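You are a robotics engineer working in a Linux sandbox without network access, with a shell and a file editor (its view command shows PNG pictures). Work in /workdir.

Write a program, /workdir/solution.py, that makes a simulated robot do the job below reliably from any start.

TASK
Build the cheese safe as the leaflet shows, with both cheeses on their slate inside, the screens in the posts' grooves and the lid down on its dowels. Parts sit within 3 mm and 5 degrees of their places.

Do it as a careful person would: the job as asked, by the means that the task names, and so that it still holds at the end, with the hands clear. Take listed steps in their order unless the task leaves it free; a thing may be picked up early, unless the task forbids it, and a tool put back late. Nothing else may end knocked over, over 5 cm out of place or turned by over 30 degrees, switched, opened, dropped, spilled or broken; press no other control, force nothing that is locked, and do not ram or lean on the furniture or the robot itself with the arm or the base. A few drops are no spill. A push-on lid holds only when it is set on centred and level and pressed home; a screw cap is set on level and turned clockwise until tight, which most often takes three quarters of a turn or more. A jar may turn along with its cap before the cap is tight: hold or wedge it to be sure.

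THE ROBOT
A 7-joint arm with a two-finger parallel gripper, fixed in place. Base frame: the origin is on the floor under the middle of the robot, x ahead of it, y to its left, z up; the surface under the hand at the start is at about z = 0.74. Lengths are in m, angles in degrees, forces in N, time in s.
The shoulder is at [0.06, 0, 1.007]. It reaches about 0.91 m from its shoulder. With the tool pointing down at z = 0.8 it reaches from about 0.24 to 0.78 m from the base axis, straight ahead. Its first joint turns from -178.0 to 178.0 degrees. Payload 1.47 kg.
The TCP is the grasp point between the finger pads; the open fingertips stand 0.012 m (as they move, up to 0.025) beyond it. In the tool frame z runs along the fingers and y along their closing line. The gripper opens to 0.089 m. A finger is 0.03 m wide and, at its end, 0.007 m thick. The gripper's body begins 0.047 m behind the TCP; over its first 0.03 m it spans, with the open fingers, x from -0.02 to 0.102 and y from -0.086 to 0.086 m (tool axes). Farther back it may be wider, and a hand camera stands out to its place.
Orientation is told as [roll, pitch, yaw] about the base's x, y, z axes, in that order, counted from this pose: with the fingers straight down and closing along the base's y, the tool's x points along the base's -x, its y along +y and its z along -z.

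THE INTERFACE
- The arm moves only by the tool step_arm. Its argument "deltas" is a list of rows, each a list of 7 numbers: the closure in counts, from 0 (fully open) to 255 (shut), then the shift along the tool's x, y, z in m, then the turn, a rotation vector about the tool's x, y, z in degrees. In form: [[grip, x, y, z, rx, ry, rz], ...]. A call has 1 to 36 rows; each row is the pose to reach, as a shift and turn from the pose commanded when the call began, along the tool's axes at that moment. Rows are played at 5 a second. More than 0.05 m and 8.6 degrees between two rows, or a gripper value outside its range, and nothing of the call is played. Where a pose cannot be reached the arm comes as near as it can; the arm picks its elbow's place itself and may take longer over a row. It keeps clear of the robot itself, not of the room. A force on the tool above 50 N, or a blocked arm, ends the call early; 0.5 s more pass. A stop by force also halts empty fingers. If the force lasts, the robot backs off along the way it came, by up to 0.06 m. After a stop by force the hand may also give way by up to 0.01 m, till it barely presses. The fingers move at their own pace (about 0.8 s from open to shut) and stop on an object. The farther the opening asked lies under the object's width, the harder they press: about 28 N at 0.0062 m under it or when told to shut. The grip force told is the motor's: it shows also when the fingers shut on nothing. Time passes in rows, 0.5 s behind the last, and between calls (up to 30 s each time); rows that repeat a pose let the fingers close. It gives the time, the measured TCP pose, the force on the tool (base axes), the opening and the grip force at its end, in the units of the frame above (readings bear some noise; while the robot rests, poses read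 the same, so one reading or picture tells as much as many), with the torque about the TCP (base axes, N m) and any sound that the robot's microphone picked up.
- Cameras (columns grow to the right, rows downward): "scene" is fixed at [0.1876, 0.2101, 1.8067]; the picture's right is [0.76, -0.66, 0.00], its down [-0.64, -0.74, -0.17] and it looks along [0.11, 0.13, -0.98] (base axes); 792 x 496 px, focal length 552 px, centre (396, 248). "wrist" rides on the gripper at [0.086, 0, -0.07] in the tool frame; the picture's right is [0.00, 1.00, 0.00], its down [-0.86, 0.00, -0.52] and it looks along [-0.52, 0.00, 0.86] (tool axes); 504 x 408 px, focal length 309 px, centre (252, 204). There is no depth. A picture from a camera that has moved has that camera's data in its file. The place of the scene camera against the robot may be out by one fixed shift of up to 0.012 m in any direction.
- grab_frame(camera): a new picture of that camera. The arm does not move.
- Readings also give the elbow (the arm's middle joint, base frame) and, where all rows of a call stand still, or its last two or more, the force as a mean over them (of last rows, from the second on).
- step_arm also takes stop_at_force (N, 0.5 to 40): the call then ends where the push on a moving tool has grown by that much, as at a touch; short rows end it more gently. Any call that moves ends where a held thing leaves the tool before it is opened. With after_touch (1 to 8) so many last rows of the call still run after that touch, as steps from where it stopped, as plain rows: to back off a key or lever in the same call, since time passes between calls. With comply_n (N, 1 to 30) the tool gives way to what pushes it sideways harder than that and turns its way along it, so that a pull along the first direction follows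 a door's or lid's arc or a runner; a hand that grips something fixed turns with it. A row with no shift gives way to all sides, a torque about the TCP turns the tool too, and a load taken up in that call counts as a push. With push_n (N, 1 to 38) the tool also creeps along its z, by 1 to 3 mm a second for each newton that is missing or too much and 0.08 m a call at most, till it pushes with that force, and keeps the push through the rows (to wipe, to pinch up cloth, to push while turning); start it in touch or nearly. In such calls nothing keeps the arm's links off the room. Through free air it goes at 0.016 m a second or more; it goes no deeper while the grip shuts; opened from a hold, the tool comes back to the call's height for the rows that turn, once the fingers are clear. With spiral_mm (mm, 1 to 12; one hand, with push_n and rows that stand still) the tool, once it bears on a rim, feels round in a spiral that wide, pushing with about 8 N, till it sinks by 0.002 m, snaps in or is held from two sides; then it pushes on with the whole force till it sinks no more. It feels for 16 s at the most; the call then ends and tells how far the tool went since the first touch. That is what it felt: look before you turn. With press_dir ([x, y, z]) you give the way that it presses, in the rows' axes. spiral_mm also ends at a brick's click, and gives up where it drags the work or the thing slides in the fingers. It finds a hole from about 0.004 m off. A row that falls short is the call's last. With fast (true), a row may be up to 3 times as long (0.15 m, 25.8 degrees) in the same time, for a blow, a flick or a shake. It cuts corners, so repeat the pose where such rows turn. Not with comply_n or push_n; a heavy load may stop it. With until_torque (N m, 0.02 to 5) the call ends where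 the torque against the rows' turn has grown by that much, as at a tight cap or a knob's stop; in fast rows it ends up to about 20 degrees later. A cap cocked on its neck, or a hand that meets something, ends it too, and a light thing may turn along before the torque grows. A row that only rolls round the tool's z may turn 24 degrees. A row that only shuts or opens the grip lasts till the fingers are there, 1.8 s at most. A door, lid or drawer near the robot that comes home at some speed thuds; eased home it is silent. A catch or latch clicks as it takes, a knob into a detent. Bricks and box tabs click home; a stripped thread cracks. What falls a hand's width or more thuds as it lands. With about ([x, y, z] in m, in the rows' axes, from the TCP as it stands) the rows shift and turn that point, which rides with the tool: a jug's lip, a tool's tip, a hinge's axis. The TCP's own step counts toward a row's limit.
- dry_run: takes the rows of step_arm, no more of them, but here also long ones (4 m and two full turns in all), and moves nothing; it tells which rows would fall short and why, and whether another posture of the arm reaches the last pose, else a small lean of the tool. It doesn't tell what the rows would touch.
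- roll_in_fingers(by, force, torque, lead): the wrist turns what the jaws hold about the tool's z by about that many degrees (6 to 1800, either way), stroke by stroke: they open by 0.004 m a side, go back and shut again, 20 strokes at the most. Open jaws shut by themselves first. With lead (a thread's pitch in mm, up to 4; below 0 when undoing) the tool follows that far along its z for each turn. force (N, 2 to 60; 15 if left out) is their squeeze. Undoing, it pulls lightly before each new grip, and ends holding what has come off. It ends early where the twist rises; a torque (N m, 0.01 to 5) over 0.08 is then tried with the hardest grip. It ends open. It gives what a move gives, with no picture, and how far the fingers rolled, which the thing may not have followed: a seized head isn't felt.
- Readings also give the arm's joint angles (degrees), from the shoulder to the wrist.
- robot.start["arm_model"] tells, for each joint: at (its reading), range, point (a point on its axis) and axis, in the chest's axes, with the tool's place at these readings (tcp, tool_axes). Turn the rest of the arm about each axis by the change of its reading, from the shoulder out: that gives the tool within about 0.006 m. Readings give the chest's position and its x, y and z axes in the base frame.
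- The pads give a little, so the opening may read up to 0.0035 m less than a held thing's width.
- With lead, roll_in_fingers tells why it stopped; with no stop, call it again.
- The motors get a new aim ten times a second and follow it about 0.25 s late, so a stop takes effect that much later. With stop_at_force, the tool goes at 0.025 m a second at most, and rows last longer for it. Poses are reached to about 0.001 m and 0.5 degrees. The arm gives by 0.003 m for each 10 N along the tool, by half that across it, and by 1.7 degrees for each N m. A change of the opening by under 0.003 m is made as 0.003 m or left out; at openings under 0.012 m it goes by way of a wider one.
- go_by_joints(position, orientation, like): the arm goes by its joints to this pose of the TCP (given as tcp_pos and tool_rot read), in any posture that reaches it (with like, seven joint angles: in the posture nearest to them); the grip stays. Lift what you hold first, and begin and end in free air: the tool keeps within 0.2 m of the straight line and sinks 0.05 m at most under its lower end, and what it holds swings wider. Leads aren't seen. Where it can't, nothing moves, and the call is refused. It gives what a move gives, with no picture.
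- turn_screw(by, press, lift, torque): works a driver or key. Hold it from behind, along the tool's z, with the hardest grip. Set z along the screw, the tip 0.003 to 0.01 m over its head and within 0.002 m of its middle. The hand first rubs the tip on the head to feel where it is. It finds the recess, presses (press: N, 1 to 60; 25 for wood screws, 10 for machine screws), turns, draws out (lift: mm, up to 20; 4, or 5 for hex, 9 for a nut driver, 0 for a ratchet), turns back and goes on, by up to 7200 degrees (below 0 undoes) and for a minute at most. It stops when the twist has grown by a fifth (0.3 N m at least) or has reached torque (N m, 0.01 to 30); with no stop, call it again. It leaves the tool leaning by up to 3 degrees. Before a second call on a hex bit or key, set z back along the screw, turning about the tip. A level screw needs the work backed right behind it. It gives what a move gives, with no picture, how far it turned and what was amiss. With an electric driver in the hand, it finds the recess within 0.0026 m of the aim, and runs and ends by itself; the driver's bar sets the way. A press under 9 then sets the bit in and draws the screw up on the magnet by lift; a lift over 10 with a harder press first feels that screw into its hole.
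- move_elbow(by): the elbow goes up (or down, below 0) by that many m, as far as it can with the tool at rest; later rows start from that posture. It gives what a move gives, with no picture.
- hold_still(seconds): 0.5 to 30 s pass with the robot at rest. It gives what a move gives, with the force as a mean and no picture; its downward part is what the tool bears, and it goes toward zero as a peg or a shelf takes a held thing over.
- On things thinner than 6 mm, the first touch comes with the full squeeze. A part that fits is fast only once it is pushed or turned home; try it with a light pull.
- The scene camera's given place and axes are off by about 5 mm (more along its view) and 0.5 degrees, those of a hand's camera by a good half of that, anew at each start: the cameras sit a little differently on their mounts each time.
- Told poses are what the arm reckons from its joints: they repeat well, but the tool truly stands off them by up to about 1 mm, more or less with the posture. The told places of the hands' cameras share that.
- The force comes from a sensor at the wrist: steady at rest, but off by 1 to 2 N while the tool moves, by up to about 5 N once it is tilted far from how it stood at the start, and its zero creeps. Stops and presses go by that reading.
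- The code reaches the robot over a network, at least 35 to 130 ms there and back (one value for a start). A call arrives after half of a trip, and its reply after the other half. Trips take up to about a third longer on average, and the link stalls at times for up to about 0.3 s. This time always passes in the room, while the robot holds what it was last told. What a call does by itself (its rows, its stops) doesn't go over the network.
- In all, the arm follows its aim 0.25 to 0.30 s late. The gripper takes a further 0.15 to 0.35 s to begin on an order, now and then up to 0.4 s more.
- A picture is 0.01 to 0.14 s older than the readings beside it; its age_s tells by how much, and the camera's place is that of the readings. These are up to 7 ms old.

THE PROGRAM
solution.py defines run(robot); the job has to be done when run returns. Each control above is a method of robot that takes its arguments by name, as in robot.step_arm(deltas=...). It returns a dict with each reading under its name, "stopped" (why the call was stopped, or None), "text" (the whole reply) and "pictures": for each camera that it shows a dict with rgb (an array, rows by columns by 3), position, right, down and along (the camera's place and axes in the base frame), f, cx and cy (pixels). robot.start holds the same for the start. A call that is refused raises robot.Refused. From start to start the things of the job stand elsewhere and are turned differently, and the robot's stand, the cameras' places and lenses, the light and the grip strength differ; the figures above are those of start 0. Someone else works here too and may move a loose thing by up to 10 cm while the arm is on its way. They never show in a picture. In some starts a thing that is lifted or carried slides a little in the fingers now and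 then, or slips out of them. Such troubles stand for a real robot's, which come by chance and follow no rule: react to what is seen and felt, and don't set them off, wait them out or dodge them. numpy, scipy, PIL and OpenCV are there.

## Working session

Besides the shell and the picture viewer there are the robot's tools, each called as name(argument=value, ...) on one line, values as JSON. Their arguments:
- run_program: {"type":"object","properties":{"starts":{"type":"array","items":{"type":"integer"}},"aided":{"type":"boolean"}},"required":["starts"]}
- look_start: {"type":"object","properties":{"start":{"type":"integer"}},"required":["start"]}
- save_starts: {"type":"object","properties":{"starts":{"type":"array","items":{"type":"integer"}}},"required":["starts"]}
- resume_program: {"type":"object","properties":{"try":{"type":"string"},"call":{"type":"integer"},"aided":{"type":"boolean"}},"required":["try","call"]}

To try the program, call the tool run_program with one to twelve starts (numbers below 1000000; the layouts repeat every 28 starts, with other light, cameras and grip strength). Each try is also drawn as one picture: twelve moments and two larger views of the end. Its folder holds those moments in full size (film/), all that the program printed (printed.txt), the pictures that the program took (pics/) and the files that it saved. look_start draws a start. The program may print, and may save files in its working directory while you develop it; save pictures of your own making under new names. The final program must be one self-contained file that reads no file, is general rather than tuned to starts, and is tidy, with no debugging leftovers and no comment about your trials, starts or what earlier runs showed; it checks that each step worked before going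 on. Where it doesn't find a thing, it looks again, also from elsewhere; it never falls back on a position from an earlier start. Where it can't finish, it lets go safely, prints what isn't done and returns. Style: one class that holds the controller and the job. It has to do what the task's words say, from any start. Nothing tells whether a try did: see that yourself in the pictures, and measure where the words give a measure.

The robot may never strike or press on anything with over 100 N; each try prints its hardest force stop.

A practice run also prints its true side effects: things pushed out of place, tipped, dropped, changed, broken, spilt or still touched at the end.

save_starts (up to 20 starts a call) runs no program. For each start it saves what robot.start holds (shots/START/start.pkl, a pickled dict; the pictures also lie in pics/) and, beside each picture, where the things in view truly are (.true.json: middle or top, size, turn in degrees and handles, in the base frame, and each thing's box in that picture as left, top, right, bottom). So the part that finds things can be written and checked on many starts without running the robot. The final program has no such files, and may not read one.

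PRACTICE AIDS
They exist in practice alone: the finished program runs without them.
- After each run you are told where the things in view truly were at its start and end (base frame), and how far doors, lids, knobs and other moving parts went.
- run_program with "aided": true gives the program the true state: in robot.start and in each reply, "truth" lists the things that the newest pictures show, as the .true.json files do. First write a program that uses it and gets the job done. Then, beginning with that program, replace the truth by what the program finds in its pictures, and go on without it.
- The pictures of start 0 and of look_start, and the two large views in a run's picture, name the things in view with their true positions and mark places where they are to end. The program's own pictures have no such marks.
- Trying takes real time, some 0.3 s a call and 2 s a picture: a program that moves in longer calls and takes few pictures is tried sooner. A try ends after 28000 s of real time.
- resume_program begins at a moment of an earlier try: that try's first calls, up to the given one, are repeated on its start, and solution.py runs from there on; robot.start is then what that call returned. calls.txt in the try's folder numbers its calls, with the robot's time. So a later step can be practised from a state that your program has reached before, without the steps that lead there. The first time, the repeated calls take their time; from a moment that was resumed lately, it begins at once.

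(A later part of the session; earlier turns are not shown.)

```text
stand t 236.1 p [0.2419, 0.6599, 0.9011] [0.0, -0.1, -44.2] F [0.0, -0.2, 0.3] T [0.0, 0.04, 0.0] open 0.006 27.3 el 1.154 
regrip t 239.4 p [0.2407, 0.6603, 0.8874] [0.2, 0.1, -44.0] F [0.8, -0.2, 2.2] T [0.07, 0.02, -0.02] open 0.006 26.5 el 1.155 
   held lifted long screen [-0.0008 -0.0002  0.0625] yaw 0.0 tilt 4 open 0.006 t 243.5
   held over long screen [-0.0009 -0.0001  0.0625] yaw -0.4 tilt 0 open 0.006 t 247.3
  put dz 0.0005 [-0.2, -0.3, 0.6] 0.006
   put after long screen [0.283, 0.703, 0.805] -44.0 -> [0.425, 0.418, 0.817] -108.0 0 t 256.8
  in base [-0.0001  0.0651  0.057   1.    ] 0.0 0
grip cheese safe lid t 263.7 p [0.5916, 0.1932, 0.7833] [0.0, 0.0, -159.9] F [0.0, -0.9, 0.1] T [0.19, 0.01, 0.07] open 0.0296 27.9 el 1.226 
   held lid cheese safe lid [-0.0001 -0.0008  0.0218] yaw 111.9 tilt 0 open 0.0296 t 265.1
   held over cheese safe lid [-0.0003 -0.0004  0.0214] yaw 111.3 tilt 0 open 0.0296 t 270.1
  put dz -0.0016 [0.0, -0.4, 0.4] 0.0296
   put after cheese safe lid [0.592, 0.193, 0.762] -48.0 -> [0.363, 0.438, 0.897] 71.0 0 t 275.2
  in base [-0.     0.     0.137  1.   ] 179.0 0

start 4: the program ran to its end; ended at 282 s after 198 calls; force stops 0; side effects: none; picture: runs/011_start4/film.png
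truly, at the start (base frame, m): cheese safe base middle [0.409, 0.398, 0.75], turned 145.0 degrees; grooved post middle [0.089, 0.619, 0.818], turned -40.0 degrees; grooved post middle [0.134, 0.582, 0.818], turned -40.0 degrees; grooved post middle [0.178, 0.545, 0.818], turned -40.0 degrees; grooved post middle [0.223, 0.508, 0.818], turned -40.0 degrees; short screen middle [0.256, 0.616, 0.805], turned -60.0 degrees; short screen middle [0.291, 0.636, 0.805], turned -60.0 degrees; long screen middle [0.326, 0.656, 0.805], turned -60.0 degrees; long screen middle [0.36, 0.676, 0.805], turned -60.0 degrees; cheese slate middle [0.417, 0.131, 0.775], turned -63.0 degrees; round cheese middle [0.323, 0.227, 0.755], turned 0.0 degrees; square cheese middle [0.516, -0.043, 0.753], turned -148.0 degrees; cheese safe lid middle [0.613, 0.206, 0.762], turned -51.0 degrees; post holder middle [0.156, 0.564, 0.75], turned -40.0 degrees; screen holder middle [0.308, 0.646, 0.754], turned -60.0 degrees
truly, at the end (base frame, m): cheese safe base middle [0.409, 0.398, 0.75], turned 145.0 degrees; grooved post middle [0.302, 0.394, 0.818], turned -125.0 degrees; grooved post middle [0.441, 0.296, 0.818], turned -125.0 degrees; grooved post middle [0.377, 0.5, 0.818], turned -125.0 degrees; grooved post middle [0.516, 0.403, 0.818], turned -125.0 degrees; cheese safe lid middle [0.41, 0.398, 0.897], turned -35.0 degrees; cheese safe leaflet middle [0.677, 0.505, 0.873], turned -59.0 degrees; screen holder middle [0.311, 0.648, 0.754], turned -60.0 degrees; post holder middle [0.156, 0.564, 0.75], turned -40.0 degrees
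ort screen [0.256, 0.616, 0.805] -60.0 -> [0.479, 0.35, 0.817] -125.0 0 t 176.6
  in base [-0.0849 -0.0008  0.057   1.    ] 90.0 0
grip short screen t 183.8 p [0.2919, 0.6359, 0.8679] [-0.1, 0.0, -60.3] F [0.3, 0.0, 0.1] T [0.01, 0.03, 0.0] open 0.0061 27.2 el 1.1571 
   held lifted short screen [ 0.0006 -0.0001  0.0623] yaw 0.1 tilt 3 open 0.0061 t 187.2
   held over short screen [0.0003 0.0001 0.0625] yaw -0.0 tilt 0 open 0.0061 t 190.0
  put dz 0.0009 [0.1, -0.2, 0.7] 0.0061
   put after short screen [0.291, 0.636, 0.805] -60.0 -> [0.34, 0.447, 0.817] -125.0 0 t 199.5
  in base [ 0.0846 -0.0006  0.057   1.    ] 90.0 0
grip long screen t 207.4 p [0.3252, 0.6562, 0.8669] [0.9, 0.0, -59.8] F [-0.4, -0.2, 0.1] T [-0.02, 0.08, -0.02] open 0.0061 26.3 el 1.11 
   held lifted long screen [0.0003 0.001  0.0585] yaw 0.4 tilt 9 open 0.0061 t 210.7
   held over long screen [ 0.0001 -0.0001  0.0616] yaw -0.0 tilt 0 open 0.0061 t 216.2
  put dz -0.0001 [-0.5, -0.1, 3.7] 0.0061
   put after long screen [0.326, 0.656, 0.805] -60.0 -> [0.446, 0.452, 0.817] 145.0 0 t 225.9
  in base [ 0.0007 -0.0655  0.057   1.    ] 0.0 0
grip long screen t 235.2 p [0.3579, 0.6751, 0.8799] [10.8, 0.2, -60.2] F [-0.4, -0.5, 0.3] T [-0.03, 0.12, 0.05] open 0.0067 27.5 el 1.1169 
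  lean 11
stand t 239.5 p [0.3097, 0.6474, 0.901] [-0.1, -0.1, -59.8] F [0.1, 0.0, 0.7] T [0.0, 0.08, 0.01] open 0.0061 27.5 el 1.1309 
regrip t 243.2 p [0.3089, 0.6466, 0.887] [-0.1, -0.1, -60.3] F [0.1, 0.2, 0.0] T [0.0, 0.03, 0.0] open 0.0061 27.1 el 1.1338 
   held lifted long screen [0.0006 0.0001 0.0616] yaw 0.4 tilt 7 open 0.0061 t 247.2
   MOVED lifted screen holder [0.309, 0.647, 0.754] -60.0 -> [0.311, 0.648, 0.754] -60.0 0 t 247.2
   held over long screen [-0.0003 -0.0005  0.0621] yaw -0.2 tilt 0 open 0.0061 t 253.3
  put dz 0.0 [-0.2, -0.2, 0.5] 0.0061
   put after long screen [0.361, 0.677, 0.805] -60.0 -> [0.372, 0.345, 0.817] 145.0 0 t 263.2
  in base [-0.0001  0.0646  0.057   1.    ] 0.0 0
grip cheese safe lid t 270.7 p [0.6123, 0.2048, 0.7844] [0.1, -0.1, -159.6] F [-0.4, 0.1, 0.1] T [0.09, -0.04, -0.04] open 0.0296 28.0 el 1.2139 
   held lid cheese safe lid [ 0.0019 -0.0001  0.0218] yaw 108.7 tilt 0 open 0.0296 t 272.0
   held over cheese safe lid [0.0015 0.0004 0.0225] yaw 108.7 tilt 0 open 0.0296 t 275.4
  put dz -0.0006 [-0.3, -0.9, 2.1] 0.0296
   put after cheese safe lid [0.613, 0.206, 0.762] -51.0 -> [0.41, 0.398, 0.897] -35.0 0 t 281.0
  in base [-0.0008 -0.0006  0.137   1.    ] -180.0 0

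start 6: the program ran to its end; ended at 31 s after 44 calls; force stops 0; side effects: none; picture: runs/011_start6/film.png
truly, at the start (base frame, m): cheese safe base middle [0.46, 0.313, 0.75], turned -155.0 degrees; grooved post middle [0.116, 0.541, 0.818], turned -46.0 degrees; grooved post middle [0.156, 0.499, 0.818], turned -46.0 degrees; grooved post middle [0.196, 0.457, 0.818], turned -46.0 degrees; grooved post middle [0.236, 0.416, 0.818], turned -46.0 degrees; short screen middle [0.252, 0.538, 0.805], turned -49.0 degrees; short screen middle [0.283, 0.564, 0.805], turned -49.0 degrees; long screen middle [0.313, 0.59, 0.805], turned -49.0 degrees; long screen middle [0.343, 0.616, 0.805], turned -49.0 degrees; cheese slate middle [0.474, 0.075, 0.775], turned -55.0 degrees; round cheese middle [0.553, -0.107, 0.755], turned 106.0 degrees; square cheese middle [0.588, -0.037, 0.753], turned 137.0 degrees; cheese safe lid middle [0.699, 0.132, 0.762], turned -72.0 degrees
truly, at the end (base frame, m): cheese safe base middle [0.46, 0.313, 0.75], turned -155.0 degrees; grooved post middle [0.116, 0.541, 0.818], turned -46.0 degrees; grooved post middle [0.156, 0.499, 0.818], turned -46.0 degrees; grooved post middle [0.196, 0.457, 0.818], turned -46.0 degrees; grooved post middle [0.236, 0.416, 0.818], turned -46.0 degrees; short screen middle [0.252, 0.538, 0.805], turned -49.0 degrees; short screen middle [0.283, 0.564, 0.805], turned -49.0 degrees; long screen middle [0.313, 0.59, 0.805], turned -49.0 degrees; long screen middle [0.343, 0.616, 0.805], turned -49.0 degrees; cheese slate middle [0.474, 0.075, 0.775], turned -55.0 degrees; round cheese middle [0.553, -0.107, 0.755], turned 106.0 degrees; square cheese middle [0.588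, -0.037, 0.753], turned 137.0 degrees; cheese safe lid middle [0.699, 0.132, 0.762], turned -72.0 degrees
 -0.0661 -0.2004]
blocked t 13.0 p [0.4836, 0.0652, 1.0604] [-3.2, 1.9, -48.6] F [-0.2, 0.0, 0.0] T [0.0, -0.04, 0.01] open 0.0444 0.0 el 1.002 
  ! None t 14.4 [0.4835, 0.0652, 1.0604] reach None [ 0.0022  0.0135 -0.2084]
  ! None t 15.4 [0.4835, 0.0651, 1.0604] reach None [ 0.0021  0.0136 -0.2484]
blocked t 15.4 p [0.4835, 0.0651, 1.0604] [-2.8, 1.9, -48.6] F [-0.3, 0.2, -0.1] T [-0.02, -0.05, 0.01] open 0.0496 0.0 el 1.002 
  ! None t 16.9 [0.4835, 0.0652, 1.0604] reach None [-0.0193 -0.1847 -0.2354]
  ! None t 17.8 [0.4835, 0.0651, 1.0604] reach None [-0.0194 -0.1846 -0.2954]
blocked t 17.8 p [0.4835, 0.0651, 1.0604] [-2.8, 1.9, -48.6] F [-0.4, -0.1, -0.3] T [0.02, -0.06, 0.0] open 0.0703 0.0 el 1.002 
  ! None t 18.7 [0.4835, 0.0651, 1.0604] reach None [-0.1461 -0.0034 -0.2354]
  ! None t 19.7 [0.4835, 0.0651, 1.0604] reach None [-0.1461 -0.0034 -0.2954]
blocked t 19.7 p [0.4835, 0.0651, 1.0604] [-2.8, 1.9, -48.6] F [-0.4, 0.2, -0.2] T [-0.02, -0.06, 0.01] open 0.0703 0.0 el 1.002 
  ! None t 21.1 [0.4835, 0.0652, 1.0604] reach None [-0.5087 -0.1355 -0.1634]
  ! None t 22.2 [0.4835, 0.0652, 1.0604] reach None [-0.5087 -0.1355 -0.1934]
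blocked t 22.2 p [0.4835, 0.0652, 1.0604] [-2.8, 1.9, -48.6] F [-0.4, 0.0, -0.2] T [0.0, -0.06, 0.01] open 0.0221 0.1 el 1.002 
  ! None t 23.0 [0.4835, 0.0651, 1.0604] reach None [-0.5081 -0.176  -0.1634]
  ! None t 24.0 [0.4835, 0.0652, 1.0604] reach None [-0.508  -0.1759 -0.1934]
blocked t 24.0 p [0.4835, 0.0652, 1.0604] [-2.8, 1.9, -48.6] F [-0.4, 0.0, -0.2] T [0.01, -0.06, 0.01] open 0.0221 0.0 el 1.002 
  ! None t 24.9 [0.4835, 0.0651, 1.0604] reach None [-0.508  -0.2157 -0.1634]
  ! None t 25.9 [0.4835, 0.0652, 1.0604] reach None [-0.5079 -0.2156 -0.1934]
blocked t 25.9 p [0.4835, 0.0652, 1.0604] [-2.8, 1.9, -48.6] F [-0.3, 0.2, -0.1] T [-0.03, -0.05, 0.01] open 0.0221 0.0 el 1.002 
  ! None t 26.8 [0.4835, 0.0652, 1.0604] reach None [-0.5079 -0.2553 -0.1634]
  ! None t 27.7 [0.4835, 0.0652, 1.0604] reach None [-0.5079 -0.2553 -0.1934]
blocked t 27.7 p [0.4835, 0.0652, 1.0604] [-2.8, 1.9, -48.6] F [-0.4, 0.0, -0.2] T [0.0, -0.07, 0.0] open 0.0221 0.0 el 1.002 
  ! None t 29.2 [0.4835, 0.0652, 1.0604] reach None [-0.2246  0.0218 -0.2364]
  ! None t 30.2 [0.4835, 0.0652, 1.0604] reach None [-0.2246  0.0218 -0.2764]
blocked t 30.2 p [0.4835, 0.0652, 1.0604] [-2.8, 1.9, -48.6] F [-0.4, 0.1, -0.2] T [-0.01, -0.07, 0.0] open 0.06 0.1 el 1.002 
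  ! None t 31.0 [0.4835, 0.065, 1.0686] reach None [-0.0015  0.0019  0.0417]

start 7: the program ran to its end; ended at 227 s after 183 calls; force stops 0; side effects: none; picture: runs/011_start7/film.png
truly, at the start (base frame, m): cheese safe base middle [0.367, 0.481, 0.75], turned 5.0 degrees; grooved post middle [-0.01, 0.614, 0.818], turned -46.0 degrees; grooved post middle [0.03, 0.572, 0.818], turned -46.0 degrees; grooved post middle [0.07, 0.53, 0.818], turned -46.0 degrees; grooved post middle [0.11, 0.488, 0.818], turned -46.0 degrees; short screen middle [0.109, 0.677, 0.805], turned -51.0 degrees; short screen middle [0.141, 0.702, 0.805], turned -51.0 degrees; long screen middle [0.172, 0.727, 0.805], turned -51.0 degrees; long screen middle [0.203, 0.752, 0.805], turned -51.0 degrees; cheese slate middle [0.427, 0.216, 0.775], turned -43.0 degrees; round cheese middle [0.408, 0.107, 0.755], turned 138.0 degrees; square cheese middle [0.504, 0.055, 0.753], turned -42.0 degrees; cheese safe lid middle [0.632, 0.267, 0.762], turned -136.0 degrees
truly, at the end (base frame, m): cheese safe base middle [0.367, 0.481, 0.75], turned 5.0 degrees; grooved post middle [0.288, 0.41, 0.818], turned -85.0 degrees; grooved post middle [0.277, 0.539, 0.818], turned -85.0 degrees; grooved post middle [0.07, 0.53, 0.818], turned -46.0 degrees; grooved post middle [0.446, 0.553, 0.818], turned -85.0 degrees; long screen middle [0.117, 0.691, 0.805], turned -51.0 degrees; cheese slate middle [0.424, 0.214, 0.775], turned -43.0 degrees; cheese safe lid middle [0.368, 0.48, 0.897], turned -175.0 degrees; cheese safe leaflet middle [0.666, 0.581, 0.873], turned -46.0 degrees; screen holder middle [0.106, 0.673, 0.754], turned -51.0 degrees; post holder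 middle [0.05, 0.551, 0.75], turned -46.0 degrees
] 0.0059
   put after short screen [0.141, 0.702, 0.805] -51.0 -> [0.452, 0.489, 0.817] -85.0 0 t 161.1
  in base [0.0854 0.0006 0.057  1.    ] -90.0 0
grip long screen t 167.8 p [0.1687, 0.7244, 0.8816] [10.0, 0.1, -50.8] F [-0.3, 0.0, 0.1] T [-0.02, 0.0, -0.01] open 0.0063 27.6 el 1.1202 
  lean 10
  ! stopped in row 3: the held thing left the tool; the commanded pose is now the measured one t 169.1 [0.1698, 0.7249, 0.9107]  None [-0.0002  0.0003  0.0001]
stand t 171.7 p [0.1252, 0.6892, 0.8922] [0.1, 0.0, -50.8] F [-0.3, 0.2, 0.1] T [-0.02, -0.05, 0.01] open 0.0 22.5 el 1.141 
regrip t 175.0 p [0.1256, 0.6893, 0.8871] [0.1, 0.0, -51.3] F [-0.3, 0.0, 0.1] T [0.0, -0.05, 0.0] open 0.0 22.2 el 1.1409 
   put lifted long screen [0.172, 0.727, 0.805] -51.0 -> [0.168, 0.733, 0.805] -51.0 0 t 178.2
LOST in lift t 178.2 p [0.126, 0.6896, 1.0208] [4.2, 4.4, -51.1] F [-0.3, 0.8, 1.0] T [-0.14, -0.05, -0.01] open 0.0 22.9 el 1.164 
grip long screen t 184.7 p [0.1978, 0.7485, 0.8805] [17.8, 0.2, -51.0] F [-1.4, 0.1, 2.3] T [-0.12, 0.04, -0.04] open 0.0069 27.3 el 1.107 
  lean 18
stand t 188.8 p [0.1255, 0.69, 0.9035] [0.0, -0.1, -50.9] F [0.0, 0.4, 0.7] T [0.02, -0.09, 0.01] open 0.0059 27.3 el 1.1389 
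regrip t 192.2 p [0.1258, 0.689, 0.8877] [0.2, 0.0, -51.4] F [1.0, 0.3, 1.8] T [0.05, -0.09, 0.01] open 0.0059 27.1 el 1.1431 
   put lifted long screen [0.203, 0.752, 0.805] -51.0 -> [0.117, 0.691, 0.805] -51.0 0 t 195.5
   held lifted long screen [-0.0004  0.0012  0.0614] yaw 0.3 tilt 6 open 0.0059 t 195.5
   MOVED lifted screen holder [0.157, 0.715, 0.754] -51.0 -> [0.106, 0.673, 0.754] -51.0 0 t 195.5
   held over long screen [0.0001 0.0002 0.0628] yaw -0.1 tilt 0 open 0.0059 t 199.9
  put dz 0.0074 [-0.1, 0.3, 0.0] 0.0059
   put after long screen [0.117, 0.691, 0.805] -51.0 -> [0.362, 0.546, 0.817] -175.0 0 t 208.9
  in base [0.0007 0.0652 0.057  1.    ] -180.0 0
grip cheese safe lid t 216.1 p [0.6314, 0.2666, 0.7836] [-0.1, -0.1, -155.0] F [-1.0, 1.0, 0.2] T [-0.08, -0.07, 0.0] open 0.0297 27.8 el 1.173 
   held lid cheese safe lid [0.0018 0.0003 0.0221] yaw 19.0 tilt 0 open 0.0297 t 217.2
   held over cheese safe lid [0.0012 0.0005 0.0215] yaw 18.9 tilt 0 open 0.0297 t 220.9
  put dz -0.0012 [-0.8, 1.0, 1.5] 0.0297
   MOVED after long screen [0.168, 0.733, 0.805] -51.0 -> [0.117, 0.691, 0.805] -51.0 0 t 226.0
   put after cheese safe lid [0.632, 0.267, 0.762] -136.0 -> [0.368, 0.48, 0.897] -175.0 0 t 226.0
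  in base [ 0.0009 -0.0011  0.137   1.    ] -180.0 0

start 8: the program ran to its end; ended at 275 s after 191 calls; force stops 0; side effects: none; picture: runs/011_start8/film.png
truly, at the start (base frame, m): cheese safe base middle [0.482, 0.165, 0.75], turned -93.0 degrees; grooved post middle [0.305, 0.534, 0.818], turned -86.0 degrees; grooved post middle [0.309, 0.476, 0.818], turned -86.0 degrees; grooved post middle [0.312, 0.418, 0.818], turned -86.0 degrees; grooved post middle [0.316, 0.36, 0.818], turned -86.0 degrees; short screen middle [0.435, 0.492, 0.805], turned -93.0 degrees; short screen middle [0.475, 0.49, 0.805], turned -93.0 degrees; long screen middle [0.515, 0.488, 0.805], turned -93.0 degrees; long screen middle [0.555, 0.486, 0.805], turned -93.0 degrees; cheese slate middle [0.392, -0.046, 0.775], turned -165.0 degrees; round cheese middle [0.453, -0.167, 0.755], turned 28.0 degrees; square cheese middle [0.442, -0.253, 0.753], turned -101.0 degrees; cheese safe lid middle [0.615, -0.128, 0.762], turned 9.0 degrees; post holder middle [0.311, 0.447, 0.75], turned -86.0 degrees; screen holder middle [0.495, 0.489, 0.754], turned -93.0 degrees; cheese safe leaflet middle [0.791, 0.295, 0.873], turned -83.0 degrees
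truly, at the end (base frame, m): cheese safe base middle [0.482, 0.165, 0.75], turned -93.0 degrees; grooved post middle [0.413, 0.084, 0.818], turned 177.0 degrees; grooved post middle [0.422, 0.254, 0.818], turned 177.0 degrees; grooved post middle [0.543, 0.077, 0.818], turned 178.0 degrees; cheese safe lid middle [0.482, 0.164, 0.897], turned 87.0 degrees; cheese safe leaflet middle [0.791, 0.295, 0.873], turned -83.0 degrees; screen holder middle [0.495, 0.489, 0.754], turned -93.0 degrees; post holder middle [0.31, 0.447, 0.75], turned -86.0 degrees
90.0 0
grip short screen t 162.7 p [0.4355, 0.4919, 0.8662] [0.0, -0.1, -93.0] F [-0.3, 0.0, 0.1] T [-0.03, -0.04, 0.0] open 0.0061 26.8 el 1.2189 
   held lifted short screen [0.     0.0004 0.0613] yaw 0.0 tilt 0 open 0.0061 t 166.8
   held over short screen [ 0.0005 -0.      0.0615] yaw 0.0 tilt 0 open 0.0061 t 170.5
  put dz -0.001 [-0.1, 0.2, 0.1] 0.0061
   put after short screen [0.435, 0.492, 0.805] -93.0 -> [0.487, 0.25, 0.817] 177.0 0 t 180.3
  in base [-0.0851  0.0005  0.057   1.    ] -90.0 0
grip short screen t 189.0 p [0.476, 0.4899, 0.8683] [-0.1, 0.1, -93.2] F [-0.1, -0.2, 0.0] T [0.02, -0.02, 0.0] open 0.0061 26.8 el 1.1997 
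   held lifted short screen [0.0005 0.0003 0.0628] yaw 0.2 tilt 0 open 0.0061 t 192.5
   held over short screen [ 0.0009 -0.0006  0.0626] yaw 0.0 tilt 0 open 0.0061 t 196.0
  put dz 0.0008 [-0.3, 0.2, 0.4] 0.0061
   put after short screen [0.475, 0.49, 0.805] -93.0 -> [0.478, 0.08, 0.817] 177.0 0 t 205.9
  in base [0.0851 0.0005 0.057  1.    ] -90.0 0
grip long screen t 213.1 p [0.5151, 0.4882, 0.8671] [-0.2, 0.1, -93.0] F [-0.4, 0.1, 0.0] T [0.0, -0.08, 0.02] open 0.0061 26.9 el 1.1749 
   held lifted long screen [0.0002 0.0005 0.0617] yaw 0.1 tilt 1 open 0.0061 t 217.2
   held over long screen [0.0007 0.0004 0.0661] yaw 0.0 tilt 0 open 0.0061 t 221.1
  put dz 0.0042 [-0.3, 0.3, 0.6] 0.0061
   put after long screen [0.515, 0.488, 0.805] -93.0 -> [0.417, 0.168, 0.817] -93.0 0 t 230.6
  in base [ 0.0004 -0.0651  0.057   1.    ] 0.0 0
grip long screen t 238.5 p [0.5553, 0.4865, 0.866] [0.0, -0.1, -93.0] F [-0.5, 0.3, 0.2] T [-0.06, -0.09, 0.0] open 0.0061 26.9 el 1.136 
   held lifted long screen [0.0011 0.0004 0.0591] yaw 0.2 tilt 6 open 0.0061 t 242.1
   held over long screen [ 0.0005 -0.0003  0.0613] yaw 0.1 tilt 0 open 0.0061 t 245.2
  put dz -0.0007 [0.1, 0.4, 0.5] 0.0061
   put after long screen [0.555, 0.486, 0.805] -93.0 -> [0.546, 0.162, 0.817] -93.0 0 t 255.1
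  in base [-0.0004  0.0641  0.057   1.    ] 0.0 0
grip cheese safe lid t 263.4 p [0.6159, -0.1281, 0.7849] [0.1, 0.1, 167.1] F [-0.6, 0.3, 0.0] T [0.11, -0.12, 0.11] open 0.0296 27.7 el 1.2191 
   held lid cheese safe lid [-0.0012 -0.      0.023 ] yaw -158.1 tilt 0 open 0.0296 t 264.6
   held over cheese safe lid [-0.0012  0.0003  0.0231] yaw -158.1 tilt 0 open 0.0296 t 268.6
  put dz -0.0001 [-1.3, 0.4, 2.0] 0.0296
   put after cheese safe lid [0.615, -0.128, 0.762] 9.0 -> [0.482, 0.164, 0.897] 87.0 0 t 273.9
  in base [0.001  0.0001 0.137  1.    ] -180.0 0

start 9: the program ran to its end; ended at 101 s after 88 calls; force stops 0; side effects: none; picture: runs/011_start9/film.png
truly, at the start (base frame, m): cheese safe base middle [0.345, 0.394, 0.75], turned -60.0 degrees; grooved post middle [0.025, 0.624, 0.818], turned -42.0 degrees; grooved post middle [0.068, 0.585, 0.818], turned -42.0 degrees; grooved post middle [0.111, 0.546, 0.818], turned -42.0 degrees; grooved post middle [0.154, 0.507, 0.818], turned -42.0 degrees; short screen middle [0.216, 0.627, 0.805], turned -43.0 degrees; short screen middle [0.243, 0.657, 0.805], turned -43.0 degrees; long screen middle [0.27, 0.686, 0.805], turned -43.0 degrees; long screen middle [0.297, 0.715, 0.805], turned -43.0 degrees; cheese slate middle [0.421, 0.141, 0.775], turned 98.0 degrees; round cheese middle [0.451, -0.014, 0.755], turned -127.0 degrees; square cheese middle [0.534, 0.011, 0.753], turned -65.0 degrees; cheese safe lid middle [0.585, 0.224, 0.762], turned -54.0 degrees
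truly, at the end (base frame, m): cheese safe base middle [0.345, 0.394, 0.75], turned -60.0 degrees; grooved post middle [0.025, 0.624, 0.818], turned -42.0 degrees; grooved post middle [0.068, 0.585, 0.818], turned -42.0 degrees; grooved post middle [0.111, 0.546, 0.818], turned -42.0 degrees; grooved post middle [0.154, 0.507, 0.818], turned -42.0 degrees; short screen middle [0.216, 0.627, 0.805], turned -43.0 degrees; short screen middle [0.243, 0.657, 0.805], turned -43.0 degrees; long screen middle [0.27, 0.686, 0.805], turned -43.0 degrees; long screen middle [0.297, 0.715, 0.805], turned -43.0 degrees; cheese slate middle [0.347, 0.395, 0.795], turned 119.0 degrees; round cheese middle [0.454, -0.009, 0.755], turned -129.0 degrees; square cheese middle [0.365, 0.361, 0.779], turned 30.0 degrees; cheese safe lid middle [0.255, 0.353, 0.789], turned -60.0 degrees; screen holder middle [0.256, 0.671, 0.754], turned -43.0 degrees; cheese safe leaflet middle [0.683, 0.497, 0.873], turned -64.0 degrees; post holder middle [0.089, 0.565, 0.75], turned -42.0 degrees
[ 0.0005 -0.0003  0.0013]
   put lifted round cheese [0.451, -0.014, 0.755] -127.0 -> [0.453, -0.011, 0.758] -129.0 8 t 52.8
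LOST in lift t 52.8 p [0.4521, -0.0138, 0.9387] [-0.2, 0.2, 143.2] F [-0.2, 0.0, 0.0] T [-0.01, -0.03, 0.0] open 0.0419 0.1 el 1.262 
   put lost round cheese [0.453, -0.011, 0.758] -129.0 -> [0.454, -0.009, 0.755] -129.0 0 t 53.8
grip square cheese t 61.6 p [0.5338, 0.0111, 0.7648] [0.2, 0.1, -155.0] F [0.2, -0.1, 0.0] T [0.02, -0.03, 0.01] open 0.0416 7.0 el 1.1829 
   held lifted square cheese [-0.0004  0.0006  0.011 ] yaw 90.1 tilt 0 open 0.0416 t 64.1
   held over square cheese [-0.0003  0.0007  0.0114] yaw 89.9 tilt 0 open 0.0416 t 68.1
  put dz -0.0007 [-0.1, 0.0, 0.0] 0.0416
   put after square cheese [0.534, 0.011, 0.753] -65.0 -> [0.364, 0.361, 0.779] 30.0 0 t 73.0
  in base [ 0.0381 -0.      0.019   1.    ] 90.0 0
  ! None t 75.1 [0.3335, 0.4587, 0.9297] reach None [-0.2007 -0.043  -0.0327]
  ! None t 76.0 [0.3339, 0.4582, 0.9297] reach None [-0.2013 -0.043  -0.0627]
blocked t 76.0 p [0.3339, 0.4582, 0.9297] [-0.2, 0.1, -54.2] F [-0.1, -0.1, 0.1] T [0.02, -0.02, 0.0] open 0.0224 0.1 el 1.18 
  ! None t 77.0 [0.3339, 0.4583, 0.9309] reach None [-0.202  -0.0833 -0.0339]
  ! None t 77.9 [0.3342, 0.4589, 0.9304] reach None [-0.2018 -0.0827 -0.0634]
blocked t 77.9 p [0.3342, 0.4589, 0.9304] [0.2, 0.4, -54.2] F [0.0, -0.2, 0.2] T [0.04, 0.0, 0.0] open 0.0224 0.0 el 1.185 
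  ! None t 78.7 [0.3342, 0.4589, 0.9304] reach None [-0.2018 -0.1172 -0.0278]
  ! None t 79.5 [0.3343, 0.4589, 0.9305] reach None [-0.2019 -0.1172 -0.0579]
blocked t 79.5 p [0.3343, 0.4589, 0.9305] [0.2, 0.4, -54.2] F [-0.3, -0.2, -0.1] T [0.03, -0.04, 0.0] open 0.0224 0.1 el 1.185 
  ! None t 80.4 [0.3343, 0.4589, 0.9305] reach None [-0.2019 -0.1441 -0.0517]
  ! None t 81.2 [0.3342, 0.4589, 0.9305] reach None [-0.2019 -0.1441 -0.0817]
blocked t 81.2 p [0.3342, 0.4589, 0.9305] [0.2, 0.4, -54.2] F [-0.1, -0.2, 0.1] T [0.03, -0.01, 0.0] open 0.0224 0.0 el 1.185 
grip cheese safe lid t 90.0 p [0.5855, 0.2246, 0.7852] [0.2, 0.0, -156.9] F [-0.3, 0.4, 0.4] T [-0.01, 0.0, 0.09] open 0.029 28.0 el 1.159 
   held lid cheese safe lid [-0.0004  0.0001  0.0227] yaw 102.9 tilt 0 open 0.029 t 91.2
   held over cheese safe lid [-0.0038 -0.0001  0.0275] yaw 101.7 tilt 0 open 0.029 t 94.7
  put dz -0.0036 [-0.1, -0.2, -2.5] 0.029
   put after cheese safe lid [0.585, 0.224, 0.762] -54.0 -> [0.255, 0.353, 0.789] -60.0 19 t 99.6
  in base [-0.0095 -0.0984  0.029   1.    ] 0.0 19

start 10: the program ran to its end; ended at 287 s after 198 calls; force stops 0; side effects: none; picture: runs/011_start10/film.png
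truly, at the start (base frame, m): cheese safe base middle [0.385, 0.32, 0.75], turned 128.0 degrees; grooved post middle [0.081, 0.595, 0.818], turned -45.0 degrees; grooved post middle [0.123, 0.554, 0.818], turned -45.0 degrees; grooved post middle [0.164, 0.513, 0.818], turned -45.0 degrees; grooved post middle [0.205, 0.472, 0.818], turned -45.0 degrees; short screen middle [0.308, 0.564, 0.805], turned -40.0 degrees; short screen middle [0.333, 0.595, 0.805], turned -40.0 degrees; long screen middle [0.359, 0.626, 0.805], turned -40.0 degrees; long screen middle [0.385, 0.656, 0.805], turned -40.0 degrees; cheese slate middle [0.417, 0.098, 0.775], turned -59.0 degrees; round cheese middle [0.365, 0.016, 0.755], turned 131.0 degrees; square cheese middle [0.457, -0.06, 0.753], turned -107.0 degrees; cheese safe lid middle [0.639, 0.101, 0.762], turned -136.0 degrees; cheese safe leaflet middle [0.688, 0.524, 0.873], turned -55.0 degrees; screen holder middle [0.346, 0.61, 0.754], turned -40.0 degrees
truly, at the end (base frame, m): cheese safe base middle [0.385, 0.32, 0.75], turned 128.0 degrees; grooved post middle [0.386, 0.213, 0.818], turned -143.0 degrees; grooved post middle [0.282, 0.348, 0.818], turned -142.0 degrees; grooved post middle [0.489, 0.293, 0.818], turned -142.0 degrees; grooved post middle [0.385, 0.427, 0.818], turned -143.0 degrees; short screen middle [0.334, 0.388, 0.817], turned -142.0 degrees; cheese safe lid middle [0.385, 0.32, 0.897], turned -52.0 degrees; screen holder middle [0.347, 0.611, 0.754], turned -40.0 degrees; cheese safe leaflet middle [0.688, 0.524, 0.873], turned -55.0 degrees; post holder middle [0.143, 0.533, 0.75], turned -45.0 degrees
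 0.0613] yaw -0.0 tilt 0 open 0.006 t 169.7
  put dz -0.0005 [-0.9, 0.2, 0.2] 0.006
   put after short screen [0.308, 0.564, 0.805] -40.0 -> [0.438, 0.253, 0.817] -142.0 0 t 179.7
  in base [-0.0854 -0.0005  0.057   1.    ] 90.0 0
grip short screen t 187.8 p [0.3337, 0.5951, 0.866] [-0.2, -0.2, -40.0] F [-0.4, 0.4, 0.1] T [-0.06, -0.07, -0.01] open 0.006 26.5 el 1.1861 
   held lifted short screen [0.0009 0.0006 0.0611] yaw 0.0 tilt 0 open 0.006 t 191.4
   held over short screen [ 0.0005 -0.      0.0603] yaw 0.0 tilt 0 open 0.006 t 195.3
  put dz -0.0012 [0.0, 0.5, 0.4] 0.006
   put after short screen [0.333, 0.595, 0.805] -40.0 -> [0.334, 0.388, 0.817] -142.0 0 t 205.4
  in base [ 0.085  -0.0017  0.057   1.    ] 90.0 0
grip long screen t 213.1 p [0.3588, 0.6262, 0.8676] [0.0, 0.1, -40.0] F [0.2, 0.4, -0.4] T [-0.07, 0.01, 0.0] open 0.006 26.7 el 1.1341 
   held lifted long screen [-0.0002  0.0007  0.0598] yaw 0.1 tilt 6 open 0.006 t 216.9
   held over long screen [-0.0011  0.0003  0.0621] yaw -0.1 tilt 0 open 0.006 t 219.8
  put dz 0.0001 [-0.4, 0.2, 0.4] 0.006
   put after long screen [0.359, 0.626, 0.805] -40.0 -> [0.437, 0.361, 0.817] -52.0 0 t 230.1
  in base [ 0.0003 -0.0662  0.057   1.    ] -180.0 0
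grip long screen t 237.7 p [0.3836, 0.6543, 0.8812] [6.9, 0.0, -40.1] F [-0.4, 0.0, 0.1] T [-0.08, 0.02, 0.01] open 0.0064 27.4 el 1.12 
  lean 7
stand t 242.2 p [0.3471, 0.6114, 0.9014] [0.0, 0.1, -39.9] F [-0.3, 0.3, 0.1] T [-0.08, -0.02, -0.01] open 0.0064 27.2 el 1.167 
regrip t 246.4 p [0.3455, 0.6113, 0.8871] [0.0, 0.1, -39.9] F [-0.3, 0.7, 0.0] T [-0.1, -0.04, 0.0] open 0.006 27.0 el 1.166 
   held lifted long screen [-0.0007  0.0006  0.0618] yaw -0.2 tilt 2 open 0.006 t 250.8
   held over long screen [-0.0014  0.0005  0.0617] yaw 0.2 tilt 0 open 0.006 t 254.1
  put dz -0.0004 [-0.7, 0.1, 3.0] 0.006
   put after long screen [0.385, 0.657, 0.805] -40.0 -> [0.334, 0.28, 0.817] -52.0 0 t 265.3
  in base [-0.0001  0.0648  0.057   1.    ] -180.0 0
grip cheese safe lid t 274.7 p [0.6384, 0.1011, 0.7828] [-0.1, -0.2, -170.2] F [-0.7, 0.6, 0.1] T [-0.28, -0.05, -0.12] open 0.0293 27.8 el 1.2149 
   held lid cheese safe lid [0.0009 0.0008 0.021 ] yaw 34.2 tilt 0 open 0.0293 t 276.1
   held over cheese safe lid [ 0.0005 -0.0002  0.0212] yaw 33.9 tilt 0 open 0.0293 t 280.4
  put dz -0.0023 [0.0, 0.5, -0.8] 0.0293
   put after cheese safe lid [0.639, 0.101, 0.762] -136.0 -> [0.385, 0.32, 0.897] -52.0 0 t 285.7
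  in base [-0.    -0.     0.137  1.   ] -180.0 0

start 11: the program ran to its end; ended at 235 s after 186 calls; force stops 0; side effects: none; picture: runs/011_start11/film.png
truly, at the start (base frame, m): cheese safe base middle [0.351, 0.339, 0.75], turned -123.0 degrees; grooved post middle [0.061, 0.526, 0.818], turned -50.0 degrees; grooved post middle [0.098, 0.482, 0.818], turned -50.0 degrees; grooved post middle [0.135, 0.437, 0.818], turned -50.0 degrees; grooved post middle [0.173, 0.393, 0.818], turned -50.0 degrees; short screen middle [0.179, 0.526, 0.805], turned -39.0 degrees; short screen middle [0.204, 0.557, 0.805], turned -39.0 degrees; long screen middle [0.229, 0.588, 0.805], turned -39.0 degrees; long screen middle [0.254, 0.619, 0.805], turned -39.0 degrees; cheese slate middle [0.452, 0.112, 0.775], turned -43.0 degrees; round cheese middle [0.567, 0.05, 0.755], turned 64.0 degrees; square cheese middle [0.729, 0.131, 0.753], turned 78.0 degrees; cheese safe lid middle [0.62, 0.274, 0.762], turned -36.0 degrees; cheese safe leaflet middle [0.63, 0.567, 0.873], turned -37.0 degrees; screen holder middle [0.216, 0.572, 0.754], turned -39.0 degrees; post holder middle [0.117, 0.459, 0.75], turned -50.0 degrees
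truly, at the end (base frame, m): cheese safe base middle [0.351, 0.339, 0.75], turned -123.0 degrees; grooved post middle [0.239, 0.306, 0.82], turned -122.0 degrees; grooved post middle [0.37, 0.224, 0.82], turned -123.0 degrees; grooved post middle [0.345, 0.449, 0.818], turned -123.0 degrees; long screen middle [0.29, 0.373, 0.878], turned -153.0 degrees; cheese safe lid middle [0.351, 0.339, 0.914], turned 55.0 degrees; post holder middle [0.117, 0.459, 0.75], turned -50.0 degrees; screen holder middle [0.221, 0.576, 0.754], turned -39.0 degrees; cheese safe leaflet middle [0.63, 0.567, 0.873], turned -37.0 degrees
217.5
   MOVED after grooved post [0.365, 0.229, 0.819] -123.0 -> [0.368, 0.226, 0.82] -123.0 9 t 217.5
   MOVED after short screen [0.304, 0.267, 0.817] 148.0 -> [0.313, 0.263, 0.846] 148.0 10 t 217.5
   MOVED after short screen [0.313, 0.263, 0.846] 148.0 -> [0.302, 0.265, 0.817] 148.0 4 t 217.5
   put after long screen [0.258, 0.623, 0.805] -39.0 -> [0.295, 0.377, 0.892] -128.0 34 t 217.5
   put after long screen [0.295, 0.377, 0.892] -128.0 -> [0.401, 0.308, 0.817] -128.0 0 t 217.5
  in base [-0.0012  0.0588  0.057   1.    ] -5.0 0
   MOVED pre short screen [0.302, 0.265, 0.817] 148.0 -> [0.313, 0.263, 0.846] 148.0 10 t 220.1
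   MOVED pre short screen [0.313, 0.263, 0.846] 148.0 -> [0.302, 0.265, 0.817] 148.0 4 t 220.1
   MOVED pre long screen [0.299, 0.381, 0.896] -125.0 -> [0.295, 0.377, 0.892] -128.0 34 t 220.1
grip cheese safe lid t 223.7 p [0.6202, 0.2749, 0.7851] [0.2, 0.2, -153.9] F [-0.5, -0.9, -0.1] T [0.03, -0.02, 0.11] open 0.0297 27.8 el 1.1901 
   MOVED lid short screen [0.302, 0.265, 0.817] 148.0 -> [0.313, 0.263, 0.846] 148.0 10 t 224.8
   MOVED lid short screen [0.313, 0.263, 0.846] 148.0 -> [0.302, 0.265, 0.817] 148.0 4 t 224.8
   held lid cheese safe lid [-0.0004 -0.0002  0.0231] yaw 117.8 tilt 0 open 0.0297 t 224.8
   MOVED over short screen [0.302, 0.265, 0.817] 148.0 -> [0.311, 0.263, 0.84] 148.0 9 t 229.1
   MOVED over short screen [0.311, 0.263, 0.84] 148.0 -> [0.302, 0.264, 0.817] 148.0 5 t 229.1
   MOVED over long screen [0.295, 0.377, 0.892] -128.0 -> [0.292, 0.372, 0.88] -152.0 88 t 229.1
   held over cheese safe lid [-0.0001 -0.0009  0.0225] yaw 117.0 tilt 4 open 0.0301 t 229.1
  put dz 0.0164 [-0.2, -0.5, -2.9] 0.0301
   MOVED after grooved post [0.242, 0.303, 0.819] -122.0 -> [0.239, 0.306, 0.82] -122.0 12 t 233.8
   MOVED after grooved post [0.368, 0.225, 0.82] -123.0 -> [0.37, 0.224, 0.82] -123.0 11 t 233.8
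   MOVED after short screen [0.302, 0.264, 0.817] 148.0 -> [0.307, 0.266, 0.836] 148.0 6 t 233.8
   MOVED after short screen [0.307, 0.266, 0.836] 148.0 -> [0.302, 0.264, 0.817] 147.0 5 t 233.8
   MOVED after long screen [0.292, 0.372, 0.88] -152.0 -> [0.29, 0.373, 0.878] -153.0 70 t 233.8
   put after cheese safe lid [0.62, 0.274, 0.762] -36.0 -> [0.351, 0.339, 0.914] 55.0 2 t 233.8
  in base [-0.     0.     0.154  1.   ] 178.0 2
   MOVED end short screen [0.302, 0.264, 0.817] 147.0 -> [0.307, 0.266, 0.836] 148.0 6 t 234.9
   MOVED end short screen [0.307, 0.266, 0.836] 148.0 -> [0.302, 0.264, 0.817] 147.0 5 t 234.9

start 12: the program ran to its end; ended at 262 s after 193 calls; force stops 0; side effects: none; picture: runs/011_start12/film.png
truly, at the start (base frame, m): cheese safe base middle [0.384, 0.402, 0.75], turned 25.0 degrees; grooved post middle [0.011, 0.616, 0.818], turned -35.0 degrees; grooved post middle [0.058, 0.583, 0.818], turned -35.0 degrees; grooved post middle [0.106, 0.549, 0.818], turned -35.0 degrees; grooved post middle [0.153, 0.516, 0.818], turned -35.0 degrees; short screen middle [0.154, 0.633, 0.805], turned -52.0 degrees; short screen middle [0.186, 0.657, 0.805], turned -52.0 degrees; long screen middle [0.217, 0.682, 0.805], turned -52.0 degrees; long screen middle [0.249, 0.706, 0.805], turned -52.0 degrees; cheese slate middle [0.455, 0.107, 0.775], turned -59.0 degrees; round cheese middle [0.496, -0.022, 0.755], turned 128.0 degrees; square cheese middle [0.632, 0.06, 0.753], turned -50.0 degrees; cheese safe lid middle [0.577, 0.219, 0.762], turned -46.0 degrees; post holder middle [0.082, 0.566, 0.75], turned -35.0 degrees; screen holder middle [0.201, 0.669, 0.754], turned -52.0 degrees
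truly, at the end (base frame, m): cheese safe base middle [0.384, 0.402, 0.75], turned 25.0 degrees; grooved post middle [0.488, 0.379, 0.818], turned -156.0 degrees; grooved post middle [0.434, 0.497, 0.818], turned -157.0 degrees; cheese slate middle [0.455, 0.106, 0.775], turned -58.0 degrees; cheese safe lid middle [0.383, 0.404, 0.915], turned 26.0 degrees; cheese safe leaflet middle [0.561, 0.625, 0.873], turned -40.0 degrees; screen holder middle [0.203, 0.67, 0.754], turned -52.0 degrees; post holder middle [0.082, 0.566, 0.75], turned -35.0 degrees
3, 0.805] -52.0 -> [0.307, 0.366, 0.817] -65.0 0 t 166.8
  in base [-0.085  -0.0001  0.057   1.    ] -90.0 0
grip short screen t 173.1 p [0.1845, 0.6572, 0.8673] [-0.2, 0.0, -52.0] F [0.2, 0.5, 0.0] T [0.03, -0.12, -0.02] open 0.0059 27.1 el 1.172 
   held lifted short screen [-0.0013  0.0001  0.0611] yaw -0.1 tilt 1 open 0.0059 t 176.3
   held over short screen [-0.0013 -0.0006  0.0617] yaw 0.2 tilt 0 open 0.0059 t 179.4
  put dz 0.0 [-0.2, 0.0, 0.4] 0.0059
   put after short screen [0.185, 0.657, 0.805] -52.0 -> [0.461, 0.437, 0.817] -65.0 0 t 189.1
  in base [ 0.0846 -0.0008  0.057   1.    ] -90.0 0
grip long screen t 197.1 p [0.2163, 0.6818, 0.8658] [0.0, -0.1, -52.0] F [-0.2, 0.0, 0.1] T [0.02, -0.03, 0.01] open 0.0059 26.8 el 1.1251 
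   held lifted long screen [-0.0008 -0.0004  0.0602] yaw 0.1 tilt 7 open 0.0059 t 200.6
   held over long screen [-0.0011 -0.0009  0.0611] yaw -0.3 tilt 0 open 0.0059 t 204.4
  put dz -0.001 [-0.1, 0.2, 0.7] 0.0059
   put after long screen [0.217, 0.682, 0.805] -52.0 -> [0.411, 0.343, 0.817] -155.0 0 t 214.0
  in base [-0.0005 -0.0649  0.057   1.    ] -180.0 0
grip long screen t 221.4 p [0.2446, 0.7031, 0.8804] [7.8, -0.1, -51.8] F [-0.7, -0.4, 0.3] T [-0.04, -0.02, -0.01] open 0.0063 27.4 el 1.1212 
  lean 8
stand t 225.4 p [0.2001, 0.6687, 0.901] [0.1, 0.0, -51.9] F [-0.8, -0.1, 0.5] T [0.0, -0.04, 0.0] open 0.0059 27.2 el 1.156 
regrip t 229.1 p [0.2013, 0.6692, 0.8871] [-0.2, 0.4, -51.9] F [-0.4, -0.1, 0.3] T [0.03, -0.02, -0.01] open 0.0059 26.4 el 1.1541 
   held lifted long screen [-0.0004 -0.0009  0.0618] yaw -0.0 tilt 4 open 0.0059 t 232.6
   MOVED lifted screen holder [0.201, 0.669, 0.754] -52.0 -> [0.203, 0.67, 0.754] -52.0 0 t 232.6
   held over long screen [-0.0006  0.0002  0.0628] yaw 0.1 tilt 0 open 0.0059 t 236.3
  put dz 0.0242 [-0.1, 0.1, 0.4] 0.0059
   put after long screen [0.248, 0.706, 0.805] -52.0 -> [0.356, 0.461, 0.841] -155.0 0 t 244.8
  in base [-0.0004  0.0653  0.081   1.    ] -180.0 0
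grip cheese safe lid t 251.7 p [0.5762, 0.2185, 0.7839] [-0.1, -0.3, -157.2] F [-0.7, -0.3, -0.1] T [0.04, 0.0, 0.07] open 0.0297 27.9 el 1.2299 
   held lid cheese safe lid [ 0.0018 -0.0003  0.0217] yaw 111.2 tilt 0 open 0.0297 t 252.9
   held over cheese safe lid [ 0.0012 -0.0002  0.0224] yaw 111.9 tilt 2 open 0.0297 t 256.6
  put dz 0.017 [-0.3, -0.4, -1.2] 0.0301
   put after cheese safe lid [0.577, 0.219, 0.762] -46.0 -> [0.383, 0.404, 0.915] 26.0 5 t 261.3
  in base [-0.0001  0.0022  0.155   1.    ] 1.0 5

start 13: the program ran to its end; ended at 248 s after 178 calls; force stops 0; side effects: none; picture: runs/011_start13/film.png
truly, at the start (base frame, m): cheese safe base middle [0.446, 0.39, 0.75], turned 75.0 degrees; grooved post middle [0.108, 0.568, 0.818], turned -53.0 degrees; grooved post middle [0.142, 0.521, 0.818], turned -53.0 degrees; grooved post middle [0.177, 0.475, 0.818], turned -53.0 degrees; grooved post middle [0.212, 0.428, 0.818], turned -53.0 degrees; short screen middle [0.244, 0.567, 0.805], turned -55.0 degrees; short screen middle [0.276, 0.59, 0.805], turned -55.0 degrees; long screen middle [0.309, 0.613, 0.805], turned -55.0 degrees; long screen middle [0.342, 0.636, 0.805], turned -55.0 degrees; cheese slate middle [0.426, 0.091, 0.775], turned 130.0 degrees; round cheese middle [0.287, 0.2, 0.755], turned -165.0 degrees; square cheese middle [0.591, -0.019, 0.753], turned -69.0 degrees; cheese safe lid middle [0.653, 0.189, 0.762], turned -31.0 degrees; post holder middle [0.16, 0.498, 0.75], turned -53.0 degrees; screen holder middle [0.293, 0.601, 0.754], turned -55.0 degrees
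truly, at the end (base frame, m): cheese safe base middle [0.446, 0.39, 0.75], turned 75.0 degrees; grooved post middle [0.362, 0.325, 0.818], turned -104.0 degrees; grooved post middle [0.488, 0.292, 0.818], turned -105.0 degrees; grooved post middle [0.531, 0.456, 0.818], turned -104.0 degrees; short screen middle [0.424, 0.308, 0.817], turned 165.0 degrees; cheese slate middle [0.425, 0.089, 0.775], turned 130.0 degrees; round cheese middle [0.272, 0.293, 0.755], turned -169.0 degrees; cheese safe lid middle [0.446, 0.39, 0.897], turned 75.0 degrees; cheese safe leaflet middle [0.705, 0.516, 0.873], turned -46.0 degrees; screen holder middle [0.293, 0.602, 0.754], turned -55.0 degrees; post holder middle [0.16, 0.498, 0.75], turned -53.0 degrees
 ] -90.0 0
grip short screen t 134.3 p [0.2442, 0.567, 0.8668] [-0.1, 0.0, -55.0] F [-0.2, -0.2, 0.2] T [0.0, 0.03, 0.02] open 0.0059 27.1 el 1.2321 
   held lifted short screen [0.0002 0.0008 0.0662] yaw 0.0 tilt 0 open 0.0059 t 137.6
   held over short screen [ 0.0004 -0.0003  0.0659] yaw -0.1 tilt 0 open 0.0059 t 142.6
  put dz 0.0043 [0.0, -0.1, 0.7] 0.0059
   put after short screen [0.244, 0.567, 0.805] -55.0 -> [0.425, 0.308, 0.817] 165.0 0 t 152.1
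  in base [-0.0846 -0.0009  0.057   1.    ] 90.0 0
grip short screen t 160.6 p [0.2768, 0.5905, 0.8665] [-0.2, 0.1, -55.1] F [-0.2, -0.1, 0.1] T [0.03, -0.03, 0.01] open 0.0059 27.2 el 1.2041 
   held lifted short screen [0.0003 0.0001 0.0618] yaw 0.1 tilt 0 open 0.0059 t 164.2
   held over short screen [-0.0011  0.0002  0.0612] yaw 0.2 tilt 0 open 0.0059 t 169.3
  put dz -0.0008 [-0.7, -0.6, 3.6] 0.0059
   put after short screen [0.276, 0.59, 0.805] -55.0 -> [0.468, 0.473, 0.817] 165.0 0 t 178.7
  in base [0.0859 0.0002 0.057  1.    ] 90.0 0
grip long screen t 187.1 p [0.3088, 0.6122, 0.8672] [0.1, 0.0, -55.0] F [0.1, -0.4, 0.0] T [0.07, 0.0, 0.0] open 0.0059 27.1 el 1.173 
   held lifted long screen [0.0007 0.0004 0.0618] yaw 0.0 tilt 0 open 0.0059 t 190.5
   held over long screen [0.0004 0.     0.062 ] yaw -0.1 tilt 0 open 0.0059 t 193.7
  put dz 0.0002 [-0.3, 0.0, 0.4] 0.0059
   put after long screen [0.309, 0.613, 0.805] -55.0 -> [0.509, 0.374, 0.817] -105.0 0 t 203.7
  in base [ 0.0009 -0.065   0.057   1.    ] -180.0 0
grip long screen t 210.2 p [0.3416, 0.636, 0.8664] [-0.1, 0.1, -55.0] F [-0.1, -0.5, 0.1] T [0.08, 0.0, 0.02] open 0.0059 26.7 el 1.1271 
   held lifted long screen [0.0001 0.0001 0.0609] yaw 0.1 tilt 7 open 0.0059 t 213.7
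   held over long screen [-0.0003 -0.0003  0.0613] yaw -0.1 tilt 0 open 0.0059 t 216.1
  put dz -0.0005 [0.2, 0.0, -0.1] 0.0059
   put after long screen [0.342, 0.636, 0.805] -55.0 -> [0.383, 0.408, 0.817] -105.0 0 t 225.9
  in base [0.0011 0.0655 0.057  1.    ] -180.0 0
grip cheese safe lid t 235.1 p [0.6525, 0.1884, 0.7841] [0.0, 0.0, -162.3] F [-0.5, -0.1, -0.1] T [0.11, 0.02, 0.04] open 0.0295 28.1 el 1.1919 
   held lid cheese safe lid [0.0007 0.0001 0.022 ] yaw 130.3 tilt 0 open 0.0295 t 236.3
   held over cheese safe lid [0.0007 0.0001 0.0227] yaw 130.6 tilt 0 open 0.0295 t 241.1
  put dz -0.0008 [0.6, -0.8, 3.0] 0.0295
   put after cheese safe lid [0.653, 0.189, 0.762] -31.0 -> [0.446, 0.39, 0.897] 75.0 0 t 246.6
  in base [-0.     0.     0.137  1.   ] 0.0 0
```

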